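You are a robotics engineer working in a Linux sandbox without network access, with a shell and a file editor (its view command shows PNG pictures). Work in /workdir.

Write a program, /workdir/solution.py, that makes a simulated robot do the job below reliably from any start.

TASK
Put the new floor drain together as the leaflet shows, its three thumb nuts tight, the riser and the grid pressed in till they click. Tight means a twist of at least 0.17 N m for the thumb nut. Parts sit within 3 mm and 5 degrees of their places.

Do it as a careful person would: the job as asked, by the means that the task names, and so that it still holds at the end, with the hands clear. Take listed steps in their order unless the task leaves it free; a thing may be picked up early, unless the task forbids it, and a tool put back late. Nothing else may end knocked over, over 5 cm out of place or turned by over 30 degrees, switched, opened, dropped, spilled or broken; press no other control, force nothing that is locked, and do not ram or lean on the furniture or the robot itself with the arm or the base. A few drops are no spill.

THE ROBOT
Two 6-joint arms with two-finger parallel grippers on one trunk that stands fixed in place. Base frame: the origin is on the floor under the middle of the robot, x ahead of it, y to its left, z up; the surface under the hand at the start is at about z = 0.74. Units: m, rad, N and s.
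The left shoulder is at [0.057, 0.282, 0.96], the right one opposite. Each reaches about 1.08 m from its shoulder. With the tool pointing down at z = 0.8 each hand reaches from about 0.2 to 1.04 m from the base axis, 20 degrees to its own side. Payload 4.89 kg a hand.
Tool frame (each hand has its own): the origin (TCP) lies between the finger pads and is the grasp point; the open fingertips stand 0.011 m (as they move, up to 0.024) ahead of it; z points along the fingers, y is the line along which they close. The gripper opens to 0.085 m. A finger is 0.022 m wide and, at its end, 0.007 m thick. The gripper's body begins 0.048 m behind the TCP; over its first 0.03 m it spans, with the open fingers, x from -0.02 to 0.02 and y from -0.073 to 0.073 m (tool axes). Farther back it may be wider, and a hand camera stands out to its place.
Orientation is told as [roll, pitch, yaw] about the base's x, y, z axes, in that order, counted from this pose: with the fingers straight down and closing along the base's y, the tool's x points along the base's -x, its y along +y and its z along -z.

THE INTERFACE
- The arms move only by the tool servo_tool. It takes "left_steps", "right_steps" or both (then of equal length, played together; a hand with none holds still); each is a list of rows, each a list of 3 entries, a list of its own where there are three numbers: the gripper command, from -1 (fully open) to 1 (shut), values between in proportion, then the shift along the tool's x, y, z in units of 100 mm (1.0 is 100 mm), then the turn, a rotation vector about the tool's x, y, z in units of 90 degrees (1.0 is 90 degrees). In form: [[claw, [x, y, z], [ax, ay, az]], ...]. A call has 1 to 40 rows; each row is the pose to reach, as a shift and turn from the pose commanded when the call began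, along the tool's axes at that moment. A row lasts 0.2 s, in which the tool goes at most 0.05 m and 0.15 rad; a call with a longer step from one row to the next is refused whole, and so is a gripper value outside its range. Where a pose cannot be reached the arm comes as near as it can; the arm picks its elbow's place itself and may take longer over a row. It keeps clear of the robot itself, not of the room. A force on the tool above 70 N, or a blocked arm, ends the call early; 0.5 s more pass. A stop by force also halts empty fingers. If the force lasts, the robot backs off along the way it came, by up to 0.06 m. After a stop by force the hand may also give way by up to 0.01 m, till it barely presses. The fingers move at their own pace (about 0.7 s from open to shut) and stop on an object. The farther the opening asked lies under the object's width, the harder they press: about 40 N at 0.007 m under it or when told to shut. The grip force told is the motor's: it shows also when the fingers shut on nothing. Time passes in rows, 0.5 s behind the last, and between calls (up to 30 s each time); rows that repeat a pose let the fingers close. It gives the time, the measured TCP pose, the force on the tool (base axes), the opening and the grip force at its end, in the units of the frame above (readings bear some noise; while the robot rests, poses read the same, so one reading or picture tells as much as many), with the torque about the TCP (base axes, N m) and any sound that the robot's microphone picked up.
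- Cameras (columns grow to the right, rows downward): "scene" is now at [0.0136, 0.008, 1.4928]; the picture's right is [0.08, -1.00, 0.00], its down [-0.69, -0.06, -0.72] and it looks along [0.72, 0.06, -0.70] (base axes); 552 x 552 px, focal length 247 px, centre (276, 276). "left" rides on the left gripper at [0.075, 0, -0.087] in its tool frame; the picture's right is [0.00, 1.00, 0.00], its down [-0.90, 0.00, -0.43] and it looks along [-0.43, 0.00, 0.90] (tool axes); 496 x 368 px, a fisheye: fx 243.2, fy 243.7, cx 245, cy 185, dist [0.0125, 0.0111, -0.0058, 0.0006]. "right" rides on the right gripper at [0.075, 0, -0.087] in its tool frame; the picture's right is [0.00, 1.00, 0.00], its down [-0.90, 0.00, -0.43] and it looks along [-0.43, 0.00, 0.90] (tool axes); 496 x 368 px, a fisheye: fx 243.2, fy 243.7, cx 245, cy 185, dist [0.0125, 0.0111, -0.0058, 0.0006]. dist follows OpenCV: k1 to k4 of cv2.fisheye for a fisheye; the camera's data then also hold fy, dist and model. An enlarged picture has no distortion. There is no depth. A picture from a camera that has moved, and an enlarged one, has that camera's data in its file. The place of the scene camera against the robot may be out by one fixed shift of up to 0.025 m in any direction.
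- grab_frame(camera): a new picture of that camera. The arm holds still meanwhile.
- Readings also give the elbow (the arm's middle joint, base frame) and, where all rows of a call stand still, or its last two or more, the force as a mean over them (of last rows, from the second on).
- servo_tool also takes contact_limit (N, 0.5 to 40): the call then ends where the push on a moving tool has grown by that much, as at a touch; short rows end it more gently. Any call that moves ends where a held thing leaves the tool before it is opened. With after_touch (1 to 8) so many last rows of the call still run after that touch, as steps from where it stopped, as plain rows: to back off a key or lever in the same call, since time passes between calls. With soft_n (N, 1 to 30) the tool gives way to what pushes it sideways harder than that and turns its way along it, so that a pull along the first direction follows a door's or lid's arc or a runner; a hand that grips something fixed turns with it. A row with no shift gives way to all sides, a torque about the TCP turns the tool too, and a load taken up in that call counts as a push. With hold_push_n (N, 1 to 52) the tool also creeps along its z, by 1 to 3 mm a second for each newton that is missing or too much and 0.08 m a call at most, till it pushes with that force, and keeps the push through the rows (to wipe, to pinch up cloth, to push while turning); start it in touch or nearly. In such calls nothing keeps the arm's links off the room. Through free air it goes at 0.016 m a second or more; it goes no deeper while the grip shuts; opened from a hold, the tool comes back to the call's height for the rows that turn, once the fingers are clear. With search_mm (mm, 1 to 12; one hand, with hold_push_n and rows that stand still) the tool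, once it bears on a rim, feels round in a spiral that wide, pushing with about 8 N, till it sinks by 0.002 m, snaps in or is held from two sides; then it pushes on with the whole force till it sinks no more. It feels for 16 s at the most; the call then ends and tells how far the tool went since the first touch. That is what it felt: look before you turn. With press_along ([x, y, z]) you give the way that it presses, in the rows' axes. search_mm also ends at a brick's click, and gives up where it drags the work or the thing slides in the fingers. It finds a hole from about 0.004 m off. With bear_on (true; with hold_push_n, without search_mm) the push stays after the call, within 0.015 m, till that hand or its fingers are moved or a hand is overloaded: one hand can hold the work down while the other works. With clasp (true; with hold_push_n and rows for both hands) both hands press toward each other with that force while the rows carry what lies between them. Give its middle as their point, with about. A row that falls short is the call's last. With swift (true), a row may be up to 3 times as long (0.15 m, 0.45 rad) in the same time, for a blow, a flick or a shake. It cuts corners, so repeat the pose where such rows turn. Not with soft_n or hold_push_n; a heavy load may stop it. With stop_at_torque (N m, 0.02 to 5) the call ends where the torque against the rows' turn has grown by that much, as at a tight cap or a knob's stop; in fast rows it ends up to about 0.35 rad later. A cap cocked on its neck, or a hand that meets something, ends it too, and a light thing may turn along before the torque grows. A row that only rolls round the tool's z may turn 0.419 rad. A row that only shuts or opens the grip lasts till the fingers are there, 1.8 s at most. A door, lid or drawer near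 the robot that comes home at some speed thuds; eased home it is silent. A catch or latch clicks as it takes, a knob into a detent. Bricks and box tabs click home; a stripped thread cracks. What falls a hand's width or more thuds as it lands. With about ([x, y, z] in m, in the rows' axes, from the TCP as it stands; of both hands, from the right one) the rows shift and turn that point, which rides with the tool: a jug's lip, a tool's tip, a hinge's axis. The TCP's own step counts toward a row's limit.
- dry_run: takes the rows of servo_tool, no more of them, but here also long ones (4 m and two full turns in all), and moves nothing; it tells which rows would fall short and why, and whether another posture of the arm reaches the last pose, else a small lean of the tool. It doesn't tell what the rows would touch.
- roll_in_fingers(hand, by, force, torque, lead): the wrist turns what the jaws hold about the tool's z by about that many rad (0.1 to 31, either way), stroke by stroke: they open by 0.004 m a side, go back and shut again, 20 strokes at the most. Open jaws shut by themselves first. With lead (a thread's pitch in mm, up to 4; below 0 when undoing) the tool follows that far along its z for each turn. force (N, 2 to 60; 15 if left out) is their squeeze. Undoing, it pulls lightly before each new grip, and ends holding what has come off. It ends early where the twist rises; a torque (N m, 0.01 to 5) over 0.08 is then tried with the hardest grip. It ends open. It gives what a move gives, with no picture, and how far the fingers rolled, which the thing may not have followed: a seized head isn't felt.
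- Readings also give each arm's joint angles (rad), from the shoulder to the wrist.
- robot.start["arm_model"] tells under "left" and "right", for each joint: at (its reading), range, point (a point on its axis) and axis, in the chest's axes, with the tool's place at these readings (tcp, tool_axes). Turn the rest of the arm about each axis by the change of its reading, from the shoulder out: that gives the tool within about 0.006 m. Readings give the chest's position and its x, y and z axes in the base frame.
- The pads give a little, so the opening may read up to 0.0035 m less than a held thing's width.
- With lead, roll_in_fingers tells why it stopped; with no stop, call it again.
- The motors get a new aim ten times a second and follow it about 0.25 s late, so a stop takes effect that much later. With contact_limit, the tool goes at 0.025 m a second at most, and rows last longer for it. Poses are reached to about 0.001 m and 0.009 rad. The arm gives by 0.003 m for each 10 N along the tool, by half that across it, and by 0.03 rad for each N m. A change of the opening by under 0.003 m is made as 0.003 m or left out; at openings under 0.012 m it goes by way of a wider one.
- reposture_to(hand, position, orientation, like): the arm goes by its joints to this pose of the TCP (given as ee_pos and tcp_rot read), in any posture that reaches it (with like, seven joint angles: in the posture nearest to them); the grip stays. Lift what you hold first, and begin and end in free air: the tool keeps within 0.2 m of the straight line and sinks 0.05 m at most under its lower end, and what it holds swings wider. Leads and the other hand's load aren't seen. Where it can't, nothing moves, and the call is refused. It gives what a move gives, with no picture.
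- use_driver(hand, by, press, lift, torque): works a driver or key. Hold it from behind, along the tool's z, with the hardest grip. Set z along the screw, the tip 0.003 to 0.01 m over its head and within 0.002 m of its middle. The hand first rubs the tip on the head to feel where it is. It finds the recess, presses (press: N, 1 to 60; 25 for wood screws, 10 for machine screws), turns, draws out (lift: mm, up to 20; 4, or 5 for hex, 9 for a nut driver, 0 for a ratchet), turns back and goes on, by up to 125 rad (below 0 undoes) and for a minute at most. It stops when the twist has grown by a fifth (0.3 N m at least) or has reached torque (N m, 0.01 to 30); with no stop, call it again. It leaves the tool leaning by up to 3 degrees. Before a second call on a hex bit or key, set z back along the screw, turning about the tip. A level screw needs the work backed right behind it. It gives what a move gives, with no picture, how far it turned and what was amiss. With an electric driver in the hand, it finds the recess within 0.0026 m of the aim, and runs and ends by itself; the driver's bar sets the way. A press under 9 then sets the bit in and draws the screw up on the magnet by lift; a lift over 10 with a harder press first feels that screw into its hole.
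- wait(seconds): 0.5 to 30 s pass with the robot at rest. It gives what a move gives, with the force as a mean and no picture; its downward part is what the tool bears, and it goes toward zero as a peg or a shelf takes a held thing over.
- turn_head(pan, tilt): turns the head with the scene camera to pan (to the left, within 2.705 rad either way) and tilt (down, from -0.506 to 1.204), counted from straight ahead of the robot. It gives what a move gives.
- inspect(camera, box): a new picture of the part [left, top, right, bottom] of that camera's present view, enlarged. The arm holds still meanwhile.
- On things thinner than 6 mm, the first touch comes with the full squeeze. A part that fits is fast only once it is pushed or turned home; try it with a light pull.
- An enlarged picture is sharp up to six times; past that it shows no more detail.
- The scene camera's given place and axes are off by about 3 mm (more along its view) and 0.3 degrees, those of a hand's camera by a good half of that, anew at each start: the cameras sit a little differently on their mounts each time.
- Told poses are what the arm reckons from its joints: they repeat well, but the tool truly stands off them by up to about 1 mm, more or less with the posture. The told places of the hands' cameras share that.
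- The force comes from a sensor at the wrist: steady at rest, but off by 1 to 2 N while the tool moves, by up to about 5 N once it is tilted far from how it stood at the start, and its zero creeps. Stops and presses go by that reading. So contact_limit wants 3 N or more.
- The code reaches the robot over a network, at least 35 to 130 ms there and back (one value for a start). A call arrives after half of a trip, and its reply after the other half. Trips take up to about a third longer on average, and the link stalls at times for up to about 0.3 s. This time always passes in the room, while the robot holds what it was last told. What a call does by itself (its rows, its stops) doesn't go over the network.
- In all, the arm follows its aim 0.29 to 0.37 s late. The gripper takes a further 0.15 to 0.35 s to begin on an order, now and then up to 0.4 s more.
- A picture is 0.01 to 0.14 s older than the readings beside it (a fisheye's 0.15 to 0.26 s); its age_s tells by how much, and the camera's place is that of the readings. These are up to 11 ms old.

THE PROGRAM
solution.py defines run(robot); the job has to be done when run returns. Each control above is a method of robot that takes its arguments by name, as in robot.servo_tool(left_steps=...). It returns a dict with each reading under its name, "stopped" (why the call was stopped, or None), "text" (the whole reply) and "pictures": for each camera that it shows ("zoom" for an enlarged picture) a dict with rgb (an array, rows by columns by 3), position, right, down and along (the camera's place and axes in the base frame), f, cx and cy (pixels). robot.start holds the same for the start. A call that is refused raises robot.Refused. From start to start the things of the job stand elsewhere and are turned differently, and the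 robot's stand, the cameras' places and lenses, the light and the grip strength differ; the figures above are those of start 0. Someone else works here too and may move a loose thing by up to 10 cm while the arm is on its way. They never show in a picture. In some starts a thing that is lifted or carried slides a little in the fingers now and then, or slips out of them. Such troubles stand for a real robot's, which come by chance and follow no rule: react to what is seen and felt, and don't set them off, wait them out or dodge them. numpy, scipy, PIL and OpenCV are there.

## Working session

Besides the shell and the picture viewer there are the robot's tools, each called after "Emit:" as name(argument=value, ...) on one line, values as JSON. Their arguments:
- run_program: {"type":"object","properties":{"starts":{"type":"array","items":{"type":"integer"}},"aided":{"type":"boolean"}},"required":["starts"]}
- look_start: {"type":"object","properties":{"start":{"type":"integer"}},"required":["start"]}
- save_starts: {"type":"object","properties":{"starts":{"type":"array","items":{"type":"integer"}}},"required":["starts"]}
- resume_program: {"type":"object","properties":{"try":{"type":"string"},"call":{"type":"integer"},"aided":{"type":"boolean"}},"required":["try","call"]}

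Start 0 reads:
time_s: 0.0
left_ee_pos: [0.4878, 0.2757, 1.1095]
left_tcp_rot: [0.0, 0.002, 0.0]
left_wrist_force: [0.0, 0.0, 0.0]
left_wrist_torque: [0.0, 0.0, 0.0]
left_width: 0.0853
left_finger_force: 0.1
left_joint angles: [0.024, -0.14, 0.0, 1.785, 1.642, 1.571, 0.023]
left_elbow: [0.0011, 0.4139, 1.3811]
right_ee_pos: [0.5714, -0.1908, 1.0197]
right_tcp_rot: [0.0, 0.0, 0.0]
right_wrist_force: [0.0, 0.0, 0.0]
right_wrist_torque: [0.0, 0.0, 0.0]
right_width: 0.0853
right_finger_force: 0.0
right_joint angles: [0.18, 0.166, 0.0, 1.71, 1.876, 1.571, 0.18]
right_elbow: [0.1279, -0.4011, 1.3791]
chest position: [-0.0001, -0.0, 0.96]
chest axes: [[1.0, 0.0, 0.0], [0.0, 1.0, 0.0], [0.0, 0.0, 1.0]]
head pan, tilt: [0.08, 0.771]
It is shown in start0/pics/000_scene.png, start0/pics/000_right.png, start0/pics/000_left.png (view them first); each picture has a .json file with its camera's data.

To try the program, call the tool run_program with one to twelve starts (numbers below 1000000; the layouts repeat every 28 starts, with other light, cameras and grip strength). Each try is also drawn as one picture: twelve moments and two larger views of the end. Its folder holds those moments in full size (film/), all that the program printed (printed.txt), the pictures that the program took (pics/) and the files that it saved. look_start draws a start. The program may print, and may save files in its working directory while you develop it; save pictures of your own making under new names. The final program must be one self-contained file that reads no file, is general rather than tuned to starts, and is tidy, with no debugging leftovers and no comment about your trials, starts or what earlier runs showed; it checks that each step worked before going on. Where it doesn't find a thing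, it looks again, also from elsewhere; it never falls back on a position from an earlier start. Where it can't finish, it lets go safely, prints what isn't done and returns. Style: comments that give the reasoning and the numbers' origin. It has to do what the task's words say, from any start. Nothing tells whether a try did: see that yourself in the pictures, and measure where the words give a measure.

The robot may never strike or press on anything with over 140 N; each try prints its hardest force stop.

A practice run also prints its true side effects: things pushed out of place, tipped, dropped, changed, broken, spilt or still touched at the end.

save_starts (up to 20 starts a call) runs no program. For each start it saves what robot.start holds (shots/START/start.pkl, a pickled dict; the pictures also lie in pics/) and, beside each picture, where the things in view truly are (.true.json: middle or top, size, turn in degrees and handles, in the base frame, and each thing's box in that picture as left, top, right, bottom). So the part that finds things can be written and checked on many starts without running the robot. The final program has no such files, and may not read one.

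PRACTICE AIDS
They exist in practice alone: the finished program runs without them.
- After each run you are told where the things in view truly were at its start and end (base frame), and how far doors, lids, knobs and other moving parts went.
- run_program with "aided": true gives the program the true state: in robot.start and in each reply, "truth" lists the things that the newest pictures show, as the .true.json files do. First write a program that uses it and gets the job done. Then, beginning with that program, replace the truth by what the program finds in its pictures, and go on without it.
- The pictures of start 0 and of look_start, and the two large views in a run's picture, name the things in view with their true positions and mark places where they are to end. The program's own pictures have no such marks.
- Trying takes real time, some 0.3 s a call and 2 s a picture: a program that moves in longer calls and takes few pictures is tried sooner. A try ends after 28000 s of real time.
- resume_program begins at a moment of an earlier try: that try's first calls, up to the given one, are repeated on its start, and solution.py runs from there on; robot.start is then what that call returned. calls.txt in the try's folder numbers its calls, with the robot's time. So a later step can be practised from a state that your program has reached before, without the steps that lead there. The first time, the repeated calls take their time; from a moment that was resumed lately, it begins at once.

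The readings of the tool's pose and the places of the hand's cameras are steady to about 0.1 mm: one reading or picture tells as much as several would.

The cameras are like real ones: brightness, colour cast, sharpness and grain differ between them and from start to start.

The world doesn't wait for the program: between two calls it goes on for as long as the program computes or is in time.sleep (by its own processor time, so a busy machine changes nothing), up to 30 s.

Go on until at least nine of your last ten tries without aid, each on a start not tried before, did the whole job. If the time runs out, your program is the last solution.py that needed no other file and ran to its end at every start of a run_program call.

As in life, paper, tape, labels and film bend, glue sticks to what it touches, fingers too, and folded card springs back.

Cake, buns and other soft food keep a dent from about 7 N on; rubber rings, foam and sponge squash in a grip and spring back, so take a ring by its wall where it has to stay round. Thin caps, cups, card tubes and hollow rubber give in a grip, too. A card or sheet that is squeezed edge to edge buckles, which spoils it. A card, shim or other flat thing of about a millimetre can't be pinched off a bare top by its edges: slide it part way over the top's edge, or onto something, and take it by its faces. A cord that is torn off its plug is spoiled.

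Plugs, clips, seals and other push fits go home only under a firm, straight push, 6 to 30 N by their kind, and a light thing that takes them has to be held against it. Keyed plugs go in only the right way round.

```bash
cd /workdir; ls -laR . | head -60; nproc; free -g; python3 -c "import cv2, numpy, scipy; print(cv2.__version__, numpy.__version__, scipy.__version__)"; for f in start0/pics/*.json; do echo $f; cat $f; echo; done
```

```text
.:
total 16
drwxr-xr-x  4 agent agent 4096 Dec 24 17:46 .
drwxr-xr-x 22 root  root  4096 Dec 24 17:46 ..
drwxr-xr-x  2 agent agent 4096 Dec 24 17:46 pics
drwxr-xr-x  3 agent agent 4096 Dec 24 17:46 start0

./pics:
total 8
drwxr-xr-x 2 agent agent 4096 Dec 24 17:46 .
drwxr-xr-x 4 agent agent 4096 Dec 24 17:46 ..

./start0:
total 12
drwxr-xr-x 3 agent agent 4096 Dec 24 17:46 .
drwxr-xr-x 4 agent agent 4096 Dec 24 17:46 ..
drwxr-xr-x 2 agent agent 4096 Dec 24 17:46 pics

./start0/pics:
total 904
drwxr-xr-x 2 agent agent   4096 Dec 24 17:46 .
drwxr-xr-x 3 agent agent   4096 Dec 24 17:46 ..
-rw-r--r-- 1 agent agent    272 Jan  1  1970 000_left.json
-rw-r--r-- 1 agent agent 251973 Jan  1  1970 000_left.png
-rw-r--r-- 1 agent agent    273 Jan  1  1970 000_right.json
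-rw-r--r-- 1 agent agent 290811 Jan  1  1970 000_right.png
-rw-r--r-- 1 agent agent    197 Jan  1  1970 000_scene.json
-rw-r--r-- 1 agent agent 358712 Jan  1  1970 000_scene.png
2
               total        used        free      shared  buff/cache   available
Mem:               3           0           3           0           0           3
Swap:              0           0           0
4.12.0 2.3.5 1.16.1
start0/pics/000_left.json
{"position": [0.4127, 0.2761, 1.1973], "right": [0.0013, 1.0, -0.002], "down": [0.9038, -0.0003, 0.4281], "along": [0.4281, -0.0024, -0.9038], "f": 243.2, "cx": 245.0, "cy": 185.0, "fy": 243.7, "dist": [0.0125, 0.0111, -0.0058, 0.0006], "model": "fisheye", "age_s": 0.233}
start0/pics/000_right.json
{"position": [0.4963, -0.1907, 1.1064], "right": [0.0004, 1.0, -0.0019], "down": [0.9028, 0.0005, 0.4301], "along": [0.4301, -0.0018, -0.9028], "f": 243.2, "cx": 245.0, "cy": 185.0, "fy": 243.7, "dist": [0.0125, 0.0111, -0.0058, 0.0006], "model": "fisheye", "age_s": 0.184}
start0/pics/000_scene.json
{"position": [0.0136, 0.008, 1.4928], "right": [0.0801, -0.9968, 0.0], "down": [-0.6943, -0.0558, -0.7175], "along": [0.7152, 0.0575, -0.6966], "f": 247.1, "cx": 276.0, "cy": 276.0, "age_s": 0.101}
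```

View /workdir/start0/pics/000_scene.png

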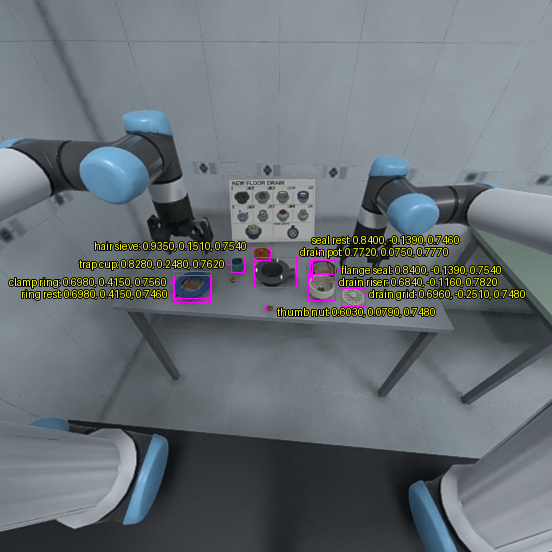

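View /workdir/start0/pics/000_right.png

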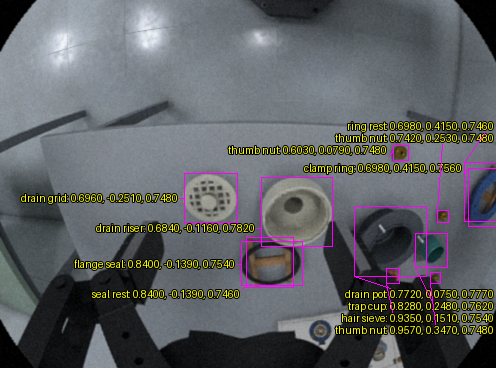

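View /workdir/start0/pics/000_left.png

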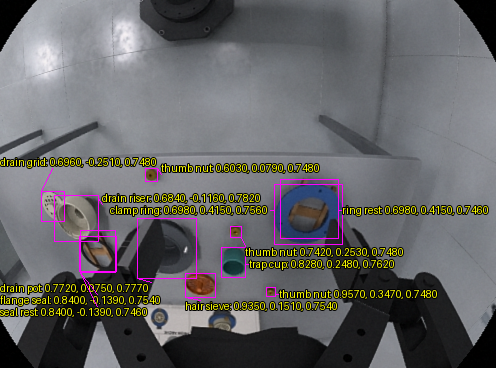

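```bash
cd /workdir; cat > solution.py <<'EOF'
import numpy as np
from PIL import Image
def run(robot):
    s=robot.start
    for k,v in s.items():
        if k!='pictures': print(k, v)
    r=robot.inspect(camera="scene", box=[225,165,320,260])
    print({k:v for k,v in r.items() if k!='pictures'})
    print({k:v for k,v in r['pictures']['zoom'].items() if k!='rgb'}, r['pictures']['zoom']['rgb'].shape)
    r=robot.inspect(camera="scene", box=[225,175,275,225])
    r=robot.inspect(camera="scene", box=[160,235,270,345])
    r=robot.inspect(camera="scene", box=[245,230,370,320])
    r=robot.inspect(camera="right", box=[170,160,340,300])
    print({k:v for k,v in r['pictures']['zoom'].items() if k!='rgb'}, r['pictures']['zoom']['rgb'].shape)
    r=robot.inspect(camera="left", box=[260,170,360,260])
    r=robot.inspect(camera="left", box=[130,200,280,310])
EOF
```

```text
(no output)
```

Emit:
run_program(starts=[0], aided=true)

```text
start 0: the program ran to its end; ended at 1 s after 7 calls; force stops 0; side effects: none; picture: runs/001_start0/film.png
truly, at the start (base frame, m): drain pot middle [0.772, 0.075, 0.777], turned -168.0 degrees; trap cup middle [0.828, 0.248, 0.762], turned 159.0 degrees; flange seal middle [0.84, -0.139, 0.754], turned -82.0 degrees; clamp ring middle [0.698, 0.415, 0.756], turned -105.0 degrees; hair sieve middle [0.935, 0.151, 0.754], turned 8.0 degrees; thumb nut middle [0.957, 0.347, 0.748], turned 156.0 degrees; thumb nut middle [0.742, 0.253, 0.748], turned 103.0 degrees; thumb nut middle [0.603, 0.079, 0.748], turned 147.0 degrees; drain riser middle [0.684, -0.116, 0.782], turned 87.0 degrees; drain grid middle [0.696, -0.251, 0.748], turned 94.0 degrees; seal rest middle [0.84, -0.139, 0.746], turned -82.0 degrees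; ring rest middle [0.698, 0.415, 0.746], turned -105.0 degrees
truly, at the end (base frame, m): drain pot middle [0.772, 0.075, 0.777], turned -168.0 degrees; trap cup middle [0.828, 0.248, 0.762], turned 159.0 degrees; flange seal middle [0.84, -0.139, 0.754], turned -82.0 degrees; clamp ring middle [0.698, 0.415, 0.756], turned -105.0 degrees; hair sieve middle [0.935, 0.151, 0.754], turned 8.0 degrees; thumb nut middle [0.957, 0.347, 0.748], turned 156.0 degrees; thumb nut middle [0.742, 0.253, 0.748], turned 103.0 degrees; thumb nut middle [0.603, 0.079, 0.748], turned 147.0 degrees; drain riser middle [0.684, -0.116, 0.782], turned 87.0 degrees; drain grid middle [0.696, -0.251, 0.748], turned 94.0 degrees; seal rest middle [0.84, -0.139, 0.746], turned -82.0 degrees; ring rest middle [0.698, 0.415, 0.746], turned -105.0 degrees
 False, False, False, False, False], 'tcp': [0.5714, -0.1908, 0.0596], 'tool_axes': [[-1.0, -0.0002, -0.0005], [-0.0002, 1.0, 0.0001], [0.0005, 0.0001, -1.0]]}}
{'stopped': None, 'text': '5.81 times; it has an f, cx and cy of its own', '5.81 times; it has an f, cx and cy of its own': '', 'truth': [{'name': 'drain pot', 'centre': [0.772, 0.075, 0.777], 'size': [0.152, 0.174, 0.075], 'yaw': -168.0, 'tilt': 0, 'foot_top_z': [0.74, 0.815]}, {'name': 'trap cup', 'centre': [0.828, 0.248, 0.762], 'size': [0.056, 0.056, 0.044], 'yaw': 159.0, 'tilt': 0, 'foot_top_z': [0.74, 0.784]}, {'name': 'flange seal', 'centre': [0.84, -0.139, 0.754], 'size': [0.119, 0.119, 0.005], 'yaw': -82.0, 'tilt': 0, 'foot_top_z': [0.752, 0.757]}, {'name': 'clamp ring', 'centre': [0.698, 0.415, 0.756], 'size': [0.152, 0.15, 0.008], 'yaw': -105.0, 'tilt': 0, 'foot_top_z': [0.752, 0.76]}, {'name': 'hair sieve', 'centre': [0.935, 0.151, 0.754], 'size': [0.083, 0.083, 0.029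], 'yaw': 8.0, 'tilt': 0, 'foot_top_z': [0.74, 0.769]}, {'name': 'thumb nut', 'centre': [0.957, 0.347, 0.748], 'size': [0.024, 0.024, 0.017], 'yaw': 156.0, 'tilt': 0, 'foot_top_z': [0.74, 0.757]}, {'name': 'thumb nut', 'centre': [0.742, 0.253, 0.748], 'size': [0.024, 0.024, 0.017], 'yaw': 103.0, 'tilt': 0, 'foot_top_z': [0.74, 0.757]}, {'name': 'thumb nut', 'centre': [0.603, 0.079, 0.748], 'size': [0.024, 0.024, 0.017], 'yaw': 147.0, 'tilt': 0, 'foot_top_z': [0.74, 0.757]}, {'name': 'drain riser', 'centre': [0.684, -0.116, 0.782], 'size': [0.1, 0.1, 0.084], 'yaw': 87.0, 'tilt': 0, 'foot_top_z': [0.74, 0.824]}, {'name': 'drain grid', 'centre': [0.696, -0.251, 0.748], 'size': [0.093, 0.093, 0.017], 'yaw': 94.0, 'tilt': 0, 'foot_top_z': [0.74, 0.757]}, {'name': 'seal rest', 'centre': [0.84, -0.139, 0.746], 'size': [0.08, 0.13, 0.012], 'yaw': -82.0, 'tilt': 0, 'foot_top_z': [0.74, 0.752]}, {'name': 'ring rest', 'centre': [0.698, 0.415, 0.746], 'size': [0.08, 0.15, 0.012], 'yaw': -105.0, 'tilt': 0, 'foot_top_z': [0.74, 0.752]}]}
{'position': array([0.0136, 0.008 , 1.4928]), 'right': array([ 0.0801, -0.9968,  0.    ]), 'down': array([-0.6943, -0.0558, -0.7175]), 'along': array([ 0.7152,  0.0575, -0.6966]), 'f': 1435.5, 'cx': 296.3, 'cy': 645.0, 'age_s': 0.081} (552, 552, 3)
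{'position': array([ 0.4964, -0.1908,  1.1064]), 'right': array([ 4.0e-04,  1.0e+00, -1.8e-03]), 'down': array([9.027e-01, 4.000e-04, 4.301e-01]), 'along': array([ 0.4301, -0.0017, -0.9027]), 'f': 629.1, 'cx': 216.1, 'cy': 112.9, 'age_s': 0.208} (496, 496, 3)
```

Emit:
save_starts(starts=[0,1,2,3,4,5,6,7,8,9,10,11,12,13])

```text
shots/0: start.pkl, pics/000_scene.true.json, pics/000_right.true.json, pics/000_left.true.json
shots/1: start.pkl, pics/000_scene.true.json, pics/000_right.true.json, pics/000_left.true.json
shots/2: start.pkl, pics/000_scene.true.json, pics/000_right.true.json, pics/000_left.true.json
shots/3: start.pkl, pics/000_scene.true.json, pics/000_right.true.json, pics/000_left.true.json
shots/4: start.pkl, pics/000_scene.true.json, pics/000_right.true.json, pics/000_left.true.json
shots/5: start.pkl, pics/000_scene.true.json, pics/000_right.true.json, pics/000_left.true.json
shots/6: start.pkl, pics/000_scene.true.json, pics/000_right.true.json, pics/000_left.true.json
shots/7: start.pkl, pics/000_scene.true.json, pics/000_right.true.json, pics/000_left.true.json
shots/8: start.pkl, pics/000_scene.true.json, pics/000_right.true.json, pics/000_left.true.json
shots/9: start.pkl, pics/000_scene.true.json, pics/000_right.true.json, pics/000_left.true.json
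shots/10: start.pkl, pics/000_scene.true.json, pics/000_right.true.json, pics/000_left.true.json
shots/11: start.pkl, pics/000_scene.true.json, pics/000_right.true.json, pics/000_left.true.json
shots/12: start.pkl, pics/000_scene.true.json, pics/000_right.true.json, pics/000_left.true.json
shots/13: start.pkl, pics/000_scene.true.json, pics/000_right.true.json, pics/000_left.true.json
```

```bash
cd /workdir; ls -R runs/001_start0; cat runs/001_start0/printed.txt | cut -c1-1500; cat runs/001_start0/calls.txt; cat shots/0/pics/000_scene.true.json
```

```text
runs/001_start0:
calls.txt
film
film.png
pics
printed.txt
solution.py

runs/001_start0/film:
00_0s.png
01_0s.png
02_0s.png
03_0s.png
04_0s.png
05_0s.png
06_1s.png
07_1s.png
08_1s.png
09_1s.png
10_1s.png
11_1s.png

runs/001_start0/pics:
000_left.json
000_left.png
000_right.json
000_right.png
000_scene.json
000_scene.png
001_zoom.json
001_zoom.png
002_zoom.json
002_zoom.png
003_zoom.json
003_zoom.png
004_zoom.json
004_zoom.png
005_zoom.json
005_zoom.png
006_zoom.json
006_zoom.png
007_zoom.json
007_zoom.png
stopped None
text time_s: 0.0
left_ee_pos: [0.4878, 0.2757, 1.1095]
left_tcp_rot: [0.0, 0.002, 0.0]
left_wrist_force: [0.0, 0.0, 0.0]
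left_wrist_torque: [0.0, 0.0, 0.0]
left_width: 0.0853
left_finger_force: 0.1
left_joint angles: [0.024, -0.14, 0.0, 1.785, 1.642, 1.571, 0.023]
left_elbow: [0.0011, 0.4139, 1.3811]
right_ee_pos: [0.5714, -0.1908, 1.0197]
right_tcp_rot: [0.0, 0.0, 0.0]
right_wrist_force: [0.0, 0.0, 0.0]
right_wrist_torque: [0.0, 0.0, 0.0]
right_width: 0.0853
right_finger_force: 0.0
right_joint angles: [0.18, 0.166, 0.0, 1.71, 1.876, 1.571, 0.18]
right_elbow: [0.1279, -0.4011, 1.3791]
chest position: [-0.0001, -0.0, 0.96]
chest axes: [[1.0, 0.0, 0.0], [0.0, 1.0, 0.0], [0.0, 0.0, 1.0]]
head pan, tilt: [0.08, 0.771]
time_s 0.0
left_ee_pos [0.4878, 0.2757, 1.1095]
left_tcp_rot [0.0, 0.002, 0.0]
left_wrist_force [0.0, 0.0, 0.0]
left_wrist_torque [0.0, 0.0, 0.0]
left_width 0.0853
left_finger_force 0.1
left_joint angles [0.024, -0.14, 0.0, 1.785, 1.642, 1.571, 0.023]
left_elbow [0.0011, 0.4139, 1.3811]
right_ee_pos [0.5714, -0.1908, 1.0197]
right_tcp_rot [0.0, 0.0, 0.0]
right_wrist_force [0.0, 0.0, 0.0]
right_wrist_torque [0.0, 0.0, 0.0]
right_width 0.0853
right_finger_force 0.0
right_joint angles [0.18, 0.166, 0.0, 1.71, 1.876, 1.571, 0.18]
right_elbow [0.1279, -0.4011, 1.3791]
chest position [-0.0001, -0.0, 0.96]
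chest axes [[1.0, 0.0, 0.0], [0.0, 1.0, 0.0], [0.0, 0.0, 1.0]]
head pan, tilt [0.08, 0.771]
truth [{'name': 'drain pot', 'centre': [0.772, 0.075, 0.777], 'size': [0.152, 0.174, 0.075], 'yaw': -168.0, 'tilt': 0, 'foot_top_z': [0.74, 0.815]}, {'name': 'trap cup', 'centre': [0.828, 0.248, 0.762], 'size': [0.056, 0.056, 0.044], 'yaw': 159.0, 'tilt': 0, 'foot_top_z': [0.74, 0.784]}, {'name': 'flange seal', 'centre': [0.84, -0.139, 0.754], 'size': [0.119, 0.119, 0.005], 'yaw': -82.0, 'tilt': 0, 'foot_top_z': [0.752, 0.757]}, {'name': 'clamp ring', 'centre': [0.698, 0.415, 0.756], 'size': [0.152, 0.15, 0.008], 'yaw': -105.0, 'tilt': 0, 'foot_top_z': [0.752, 0.76]}, {'name': 'hair sieve', 'centre': [0.935, 0.151, 0.754], 'size': [0.083, 0.083, 0.029], 'yaw': 8.0, 'tilt': 0, 'foot_top_z': [0.74, 0.769]}, {'name': 'thumb nut', 'centre': [0.957, 0.347, 0.748], 'size': [0.024, 0.024, 0.017], 'yaw': 156.0, 'tilt': 0, 'foot_top_z': [0.74, 0.757]}, {'name': 'thumb nut', 'centre': [0.742, 0.253, 0.748], 'size': [0.024, 0.024, 0.017], 'yaw': 103.0, 'tilt': 0, 'foot_top_z': [0.74, 0.757]}, {'name': 'thumb nut', 'centre': [0.603, 0.079, 0.748], 'size': [0.024, 0.024, 0.017], 'yaw': 147.0, 'tilt': 0, 'foot_top_z': [0.74, 0.757]}, {'name': 'drain riser', 'centre': [0.684, -0.116, 0.782], 'size': [0.1, 0.1, 0.084], 'yaw': 87.0, 'tilt': 0, 'foot_top_z': [0.74, 0.824]}, {'name': 'drain grid', 'centre': [0.696, -0.251, 0.748], 'size': [0.093, 0.093, 0.017], 'yaw': 94.0, 'tilt': 0, 'foot_top_z': [0.74, 0.757]}, {'name': 'seal rest', 'centre': [0.84, -0.139, 0.746], 'size': [0.08, 0.13, 0.012
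arm_model {'left': {'at': [0.02409, -0.14015, 0.0, 1.78512, 1.64323, 1.57132, 0.02321], 'range': [[-2.96706, 2.96706], [-1.65806, 1.95477], [0.0, 0.0], [0.03491, 2.86234], [-1.15192, 4.76475], [-2.96706, 2.96706], [-3.05433, 3.05433]], 'point': [[0.06, 0.42, 0.0], [0.0567, 0.282, 0.0], [0.0567, 0.282, 0.0], [0.0005, 0.4144, 0.4208], [0.3913, 0.405, 0.3918], [0.3883, 0.2781, 0.3918], [0.4881, 0.2757, 0.2916]], 'axis': [[0.0, 0.0, -1.0], [0.024, 0.9997, 0.0], [0.0, 0.0, 0.0], [0.024, 0.9997, 0.0], [-0.024, -0.9997, 0.0], [0.9997, -0.024, -0.0018], [0.0018, -0.0005, 1.0]], 'slides': [False, False, False, False, False, False, False], 'tcp': [0.4878, 0.2758, 0.1496], 'tool_axes': [[-1.0, 0.0008, 0.0018], [0.0008, 1.0, 0.0005], [-0.0018, 0.0005, -1.0]]}, 'right': {'at': [0.17977, 0.16546, 0.0, 1.7099, 1.87605, 1.5708, 0.17959], 'range': [[-2.96706, 2.96706], [-1.65806, 1.95477], [0.0, 0.0], [0.03491, 2.86234], [-1.15192, 4.76475], [-2.96706, 2.96706], [-3.05433, 3.05433]], 'point': [[0.06, -0.42, 0.0], [0.0353, -0.2842, 0.0], [0.0353, -0.2842, 0.0], [0.1277, -0.4006, 0.4192], [0.4956, -0.3337, 0.3016], [0.4729, -0.2087, 0.3016], [0.5713, -0.1908, 0.2017]], 'axis': [[0.0, 0.0, 1.0], [-0.1789, 0.9839, 0.0], [0.0, 0.0, 0.0], [-0.1789, 0.9839, 0.0], [0.1789, -0.9839, 0.0], [-0.9839, -0.1789, -0.0005], [0.0005, 0.0001, -1.0]], 'slides': [False, False, False, False, False, False, False], 'tcp': [0.5714, -0.1908, 0.0596], 'tool_axes': [[-1.0, -0.0002, -0.0005], [-0.0002, 1.0, 0.0001], [0.
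{'stopped': None, 'text': '5.81 times; it has an f, cx and cy of its own', '5.81 times; it has an f, cx and cy of its own': '', 'truth': [{'name': 'drain pot', 'centre': [0.772, 0.075, 0.777], 'size': [0.152, 0.174, 0.075], 'yaw': -168.0, 'tilt': 0, 'foot_top_z': [0.74, 0.815]}, {'name': 'trap cup', 'centre': [0.828, 0.248, 0.762], 'size': [0.056, 0.056, 0.044], 'yaw': 159.0, 'tilt': 0, 'foot_top_z': [0.74, 0.784]}, {'name': 'flange seal', 'centre': [0.84, -0.139, 0.754], 'size': [0.119, 0.119, 0.005], 'yaw': -82.0, 'tilt': 0, 'foot_top_z': [0.752, 0.757]}, {'name': 'clamp ring', 'centre': [0.698, 0.415, 0.756], 'size': [0.152, 0.15, 0.008], 'yaw': -105.0, 'tilt': 0, 'foot_top_z': [0.752, 0.76]}, {'name': 'hair sieve', 'centre': [0.935, 0.151, 0.754], 'size': [0.083, 0.083, 0.029], 'yaw': 8.0, 'tilt': 0, 'foot_top_z': [0.74, 0.769]}, {'name': 'thumb nut', 'centre': [0.957, 0.347, 0.748], 'size': [0.024, 0.024, 0.017], 'yaw': 156.0, 'tilt': 0, 'foot_top_z': [0.74, 0.757]}, {'name': 'thumb nut', 'centre': [0.742, 0.253, 0.748], 'size': [0.024, 0.024, 0.017], 'yaw': 103.0, 'tilt': 0, 'foot_top_z': [0.74, 0.757]}, {'name': 'thumb nut', 'centre': [0.603, 0.079, 0.748], 'size': [0.024, 0.024, 0.017], 'yaw': 147.0, 'tilt': 0, 'foot_top_z': [0.74, 0.757]}, {'name': 'drain riser', 'centre': [0.684, -0.116, 0.782], 'size': [0.1, 0.1, 0.084], 'yaw': 87.0, 'tilt': 0, 'foot_top_z': [0.74, 0.824]}, {'name': 'drain grid', 'centre': [0.696, -0.251, 0.748], 'size': [0.093, 0.093, 0.017], 'yaw
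{'position': array([0.0136, 0.008 , 1.4928]), 'right': array([ 0.0801, -0.9968,  0.    ]), 'down': array([-0.6943, -0.0558, -0.7175]), 'along': array([ 0.7152,  0.0575, -0.6966]), 'f': 1435.5, 'cx': 296.3, 'cy': 645.0, 'age_s': 0.081} (552, 552, 3)
{'position': array([ 0.4964, -0.1908,  1.1064]), 'right': array([ 4.0e-04,  1.0e+00, -1.8e-03]), 'down': array([9.027e-01, 4.000e-04, 4.301e-01]), 'along': array([ 0.4301, -0.0017, -0.9027]), 'f': 629.1, 'cx': 216.1, 'cy': 112.9, 'age_s': 0.208} (496, 496, 3)
1 0.1 s inspect
2 0.2 s inspect
3 0.3 s inspect
4 0.4 s inspect
5 0.5 s inspect
6 0.6 s inspect
7 0.7 s inspect
{"time_s": 0.0, "things": [{"name": "drain pot", "centre": [0.772, 0.075, 0.777], "size": [0.152, 0.174, 0.075], "yaw": -168.0, "tilt": 0, "foot_top_z": [0.74, 0.815], "box": [254, 257, 296, 287]}, {"name": "trap cup", "centre": [0.828, 0.248, 0.762], "size": [0.056, 0.056, 0.044], "yaw": 159.0, "tilt": 0, "foot_top_z": [0.74, 0.784], "box": [231, 257, 244, 272]}, {"name": "flange seal", "centre": [0.84, -0.139, 0.754], "size": [0.119, 0.119, 0.005], "yaw": -82.0, "tilt": 0, "foot_top_z": [0.752, 0.757], "box": [310, 260, 337, 277]}, {"name": "clamp ring", "centre": [0.698, 0.415, 0.756], "size": [0.152, 0.15, 0.008], "yaw": -105.0, "tilt": 0, "foot_top_z": [0.752, 0.76], "box": [173, 271, 211, 298]}, {"name": "hair sieve", "centre": [0.935, 0.151, 0.754], "size": [0.083, 0.083, 0.029], "yaw": 8.0, "tilt": 0, "foot_top_z": [0.74, 0.769], "box": [253, 247, 270, 260]}, {"name": "thumb nut", "centre": [0.957, 0.347, 0.748], "size": [0.024, 0.024, 0.017], "yaw": 156.0, "tilt": 0, "foot_top_z": [0.74, 0.757]}, {"name": "thumb nut", "centre": [0.742, 0.253, 0.748], "size": [0.024, 0.024, 0.017], "yaw": 103.0, "tilt": 0, "foot_top_z": [0.74, 0.757]}, {"name": "thumb nut",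 "centre": [0.603, 0.079, 0.748], "size": [0.024, 0.024, 0.017], "yaw": 147.0, "tilt": 0, "foot_top_z": [0.74, 0.757], "box": [266, 305, 273, 311]}, {"name": "drain riser", "centre": [0.684, -0.116, 0.782], "size": [0.1, 0.1, 0.084], "yaw": 87.0, "tilt": 0, "foot_top_z": [0.74, 0.824], "box": [308, 274, 335, 300]}, {"name": "drain grid", "centre": [0.696, -0.251, 0.748], "size": [0.093, 0.093, 0.017], "yaw": 94.0, "tilt": 0, "foot_top_z": [0.74, 0.757], "box": [341, 288, 365, 306]}, {"name": "seal rest", "centre": [0.84, -0.139, 0.746], "size": [0.08, 0.13, 0.012], "yaw": -82.0, "tilt": 0, "foot_top_z": [0.74, 0.752], "box": [312, 260, 335, 281]}, {"name": "ring rest", "centre": [0.698, 0.415, 0.746], "size": [0.08, 0.15, 0.012], "yaw": -105.0, "tilt": 0, "foot_top_z": [0.74, 0.752], "box": [174, 275, 210, 302]}]}
```

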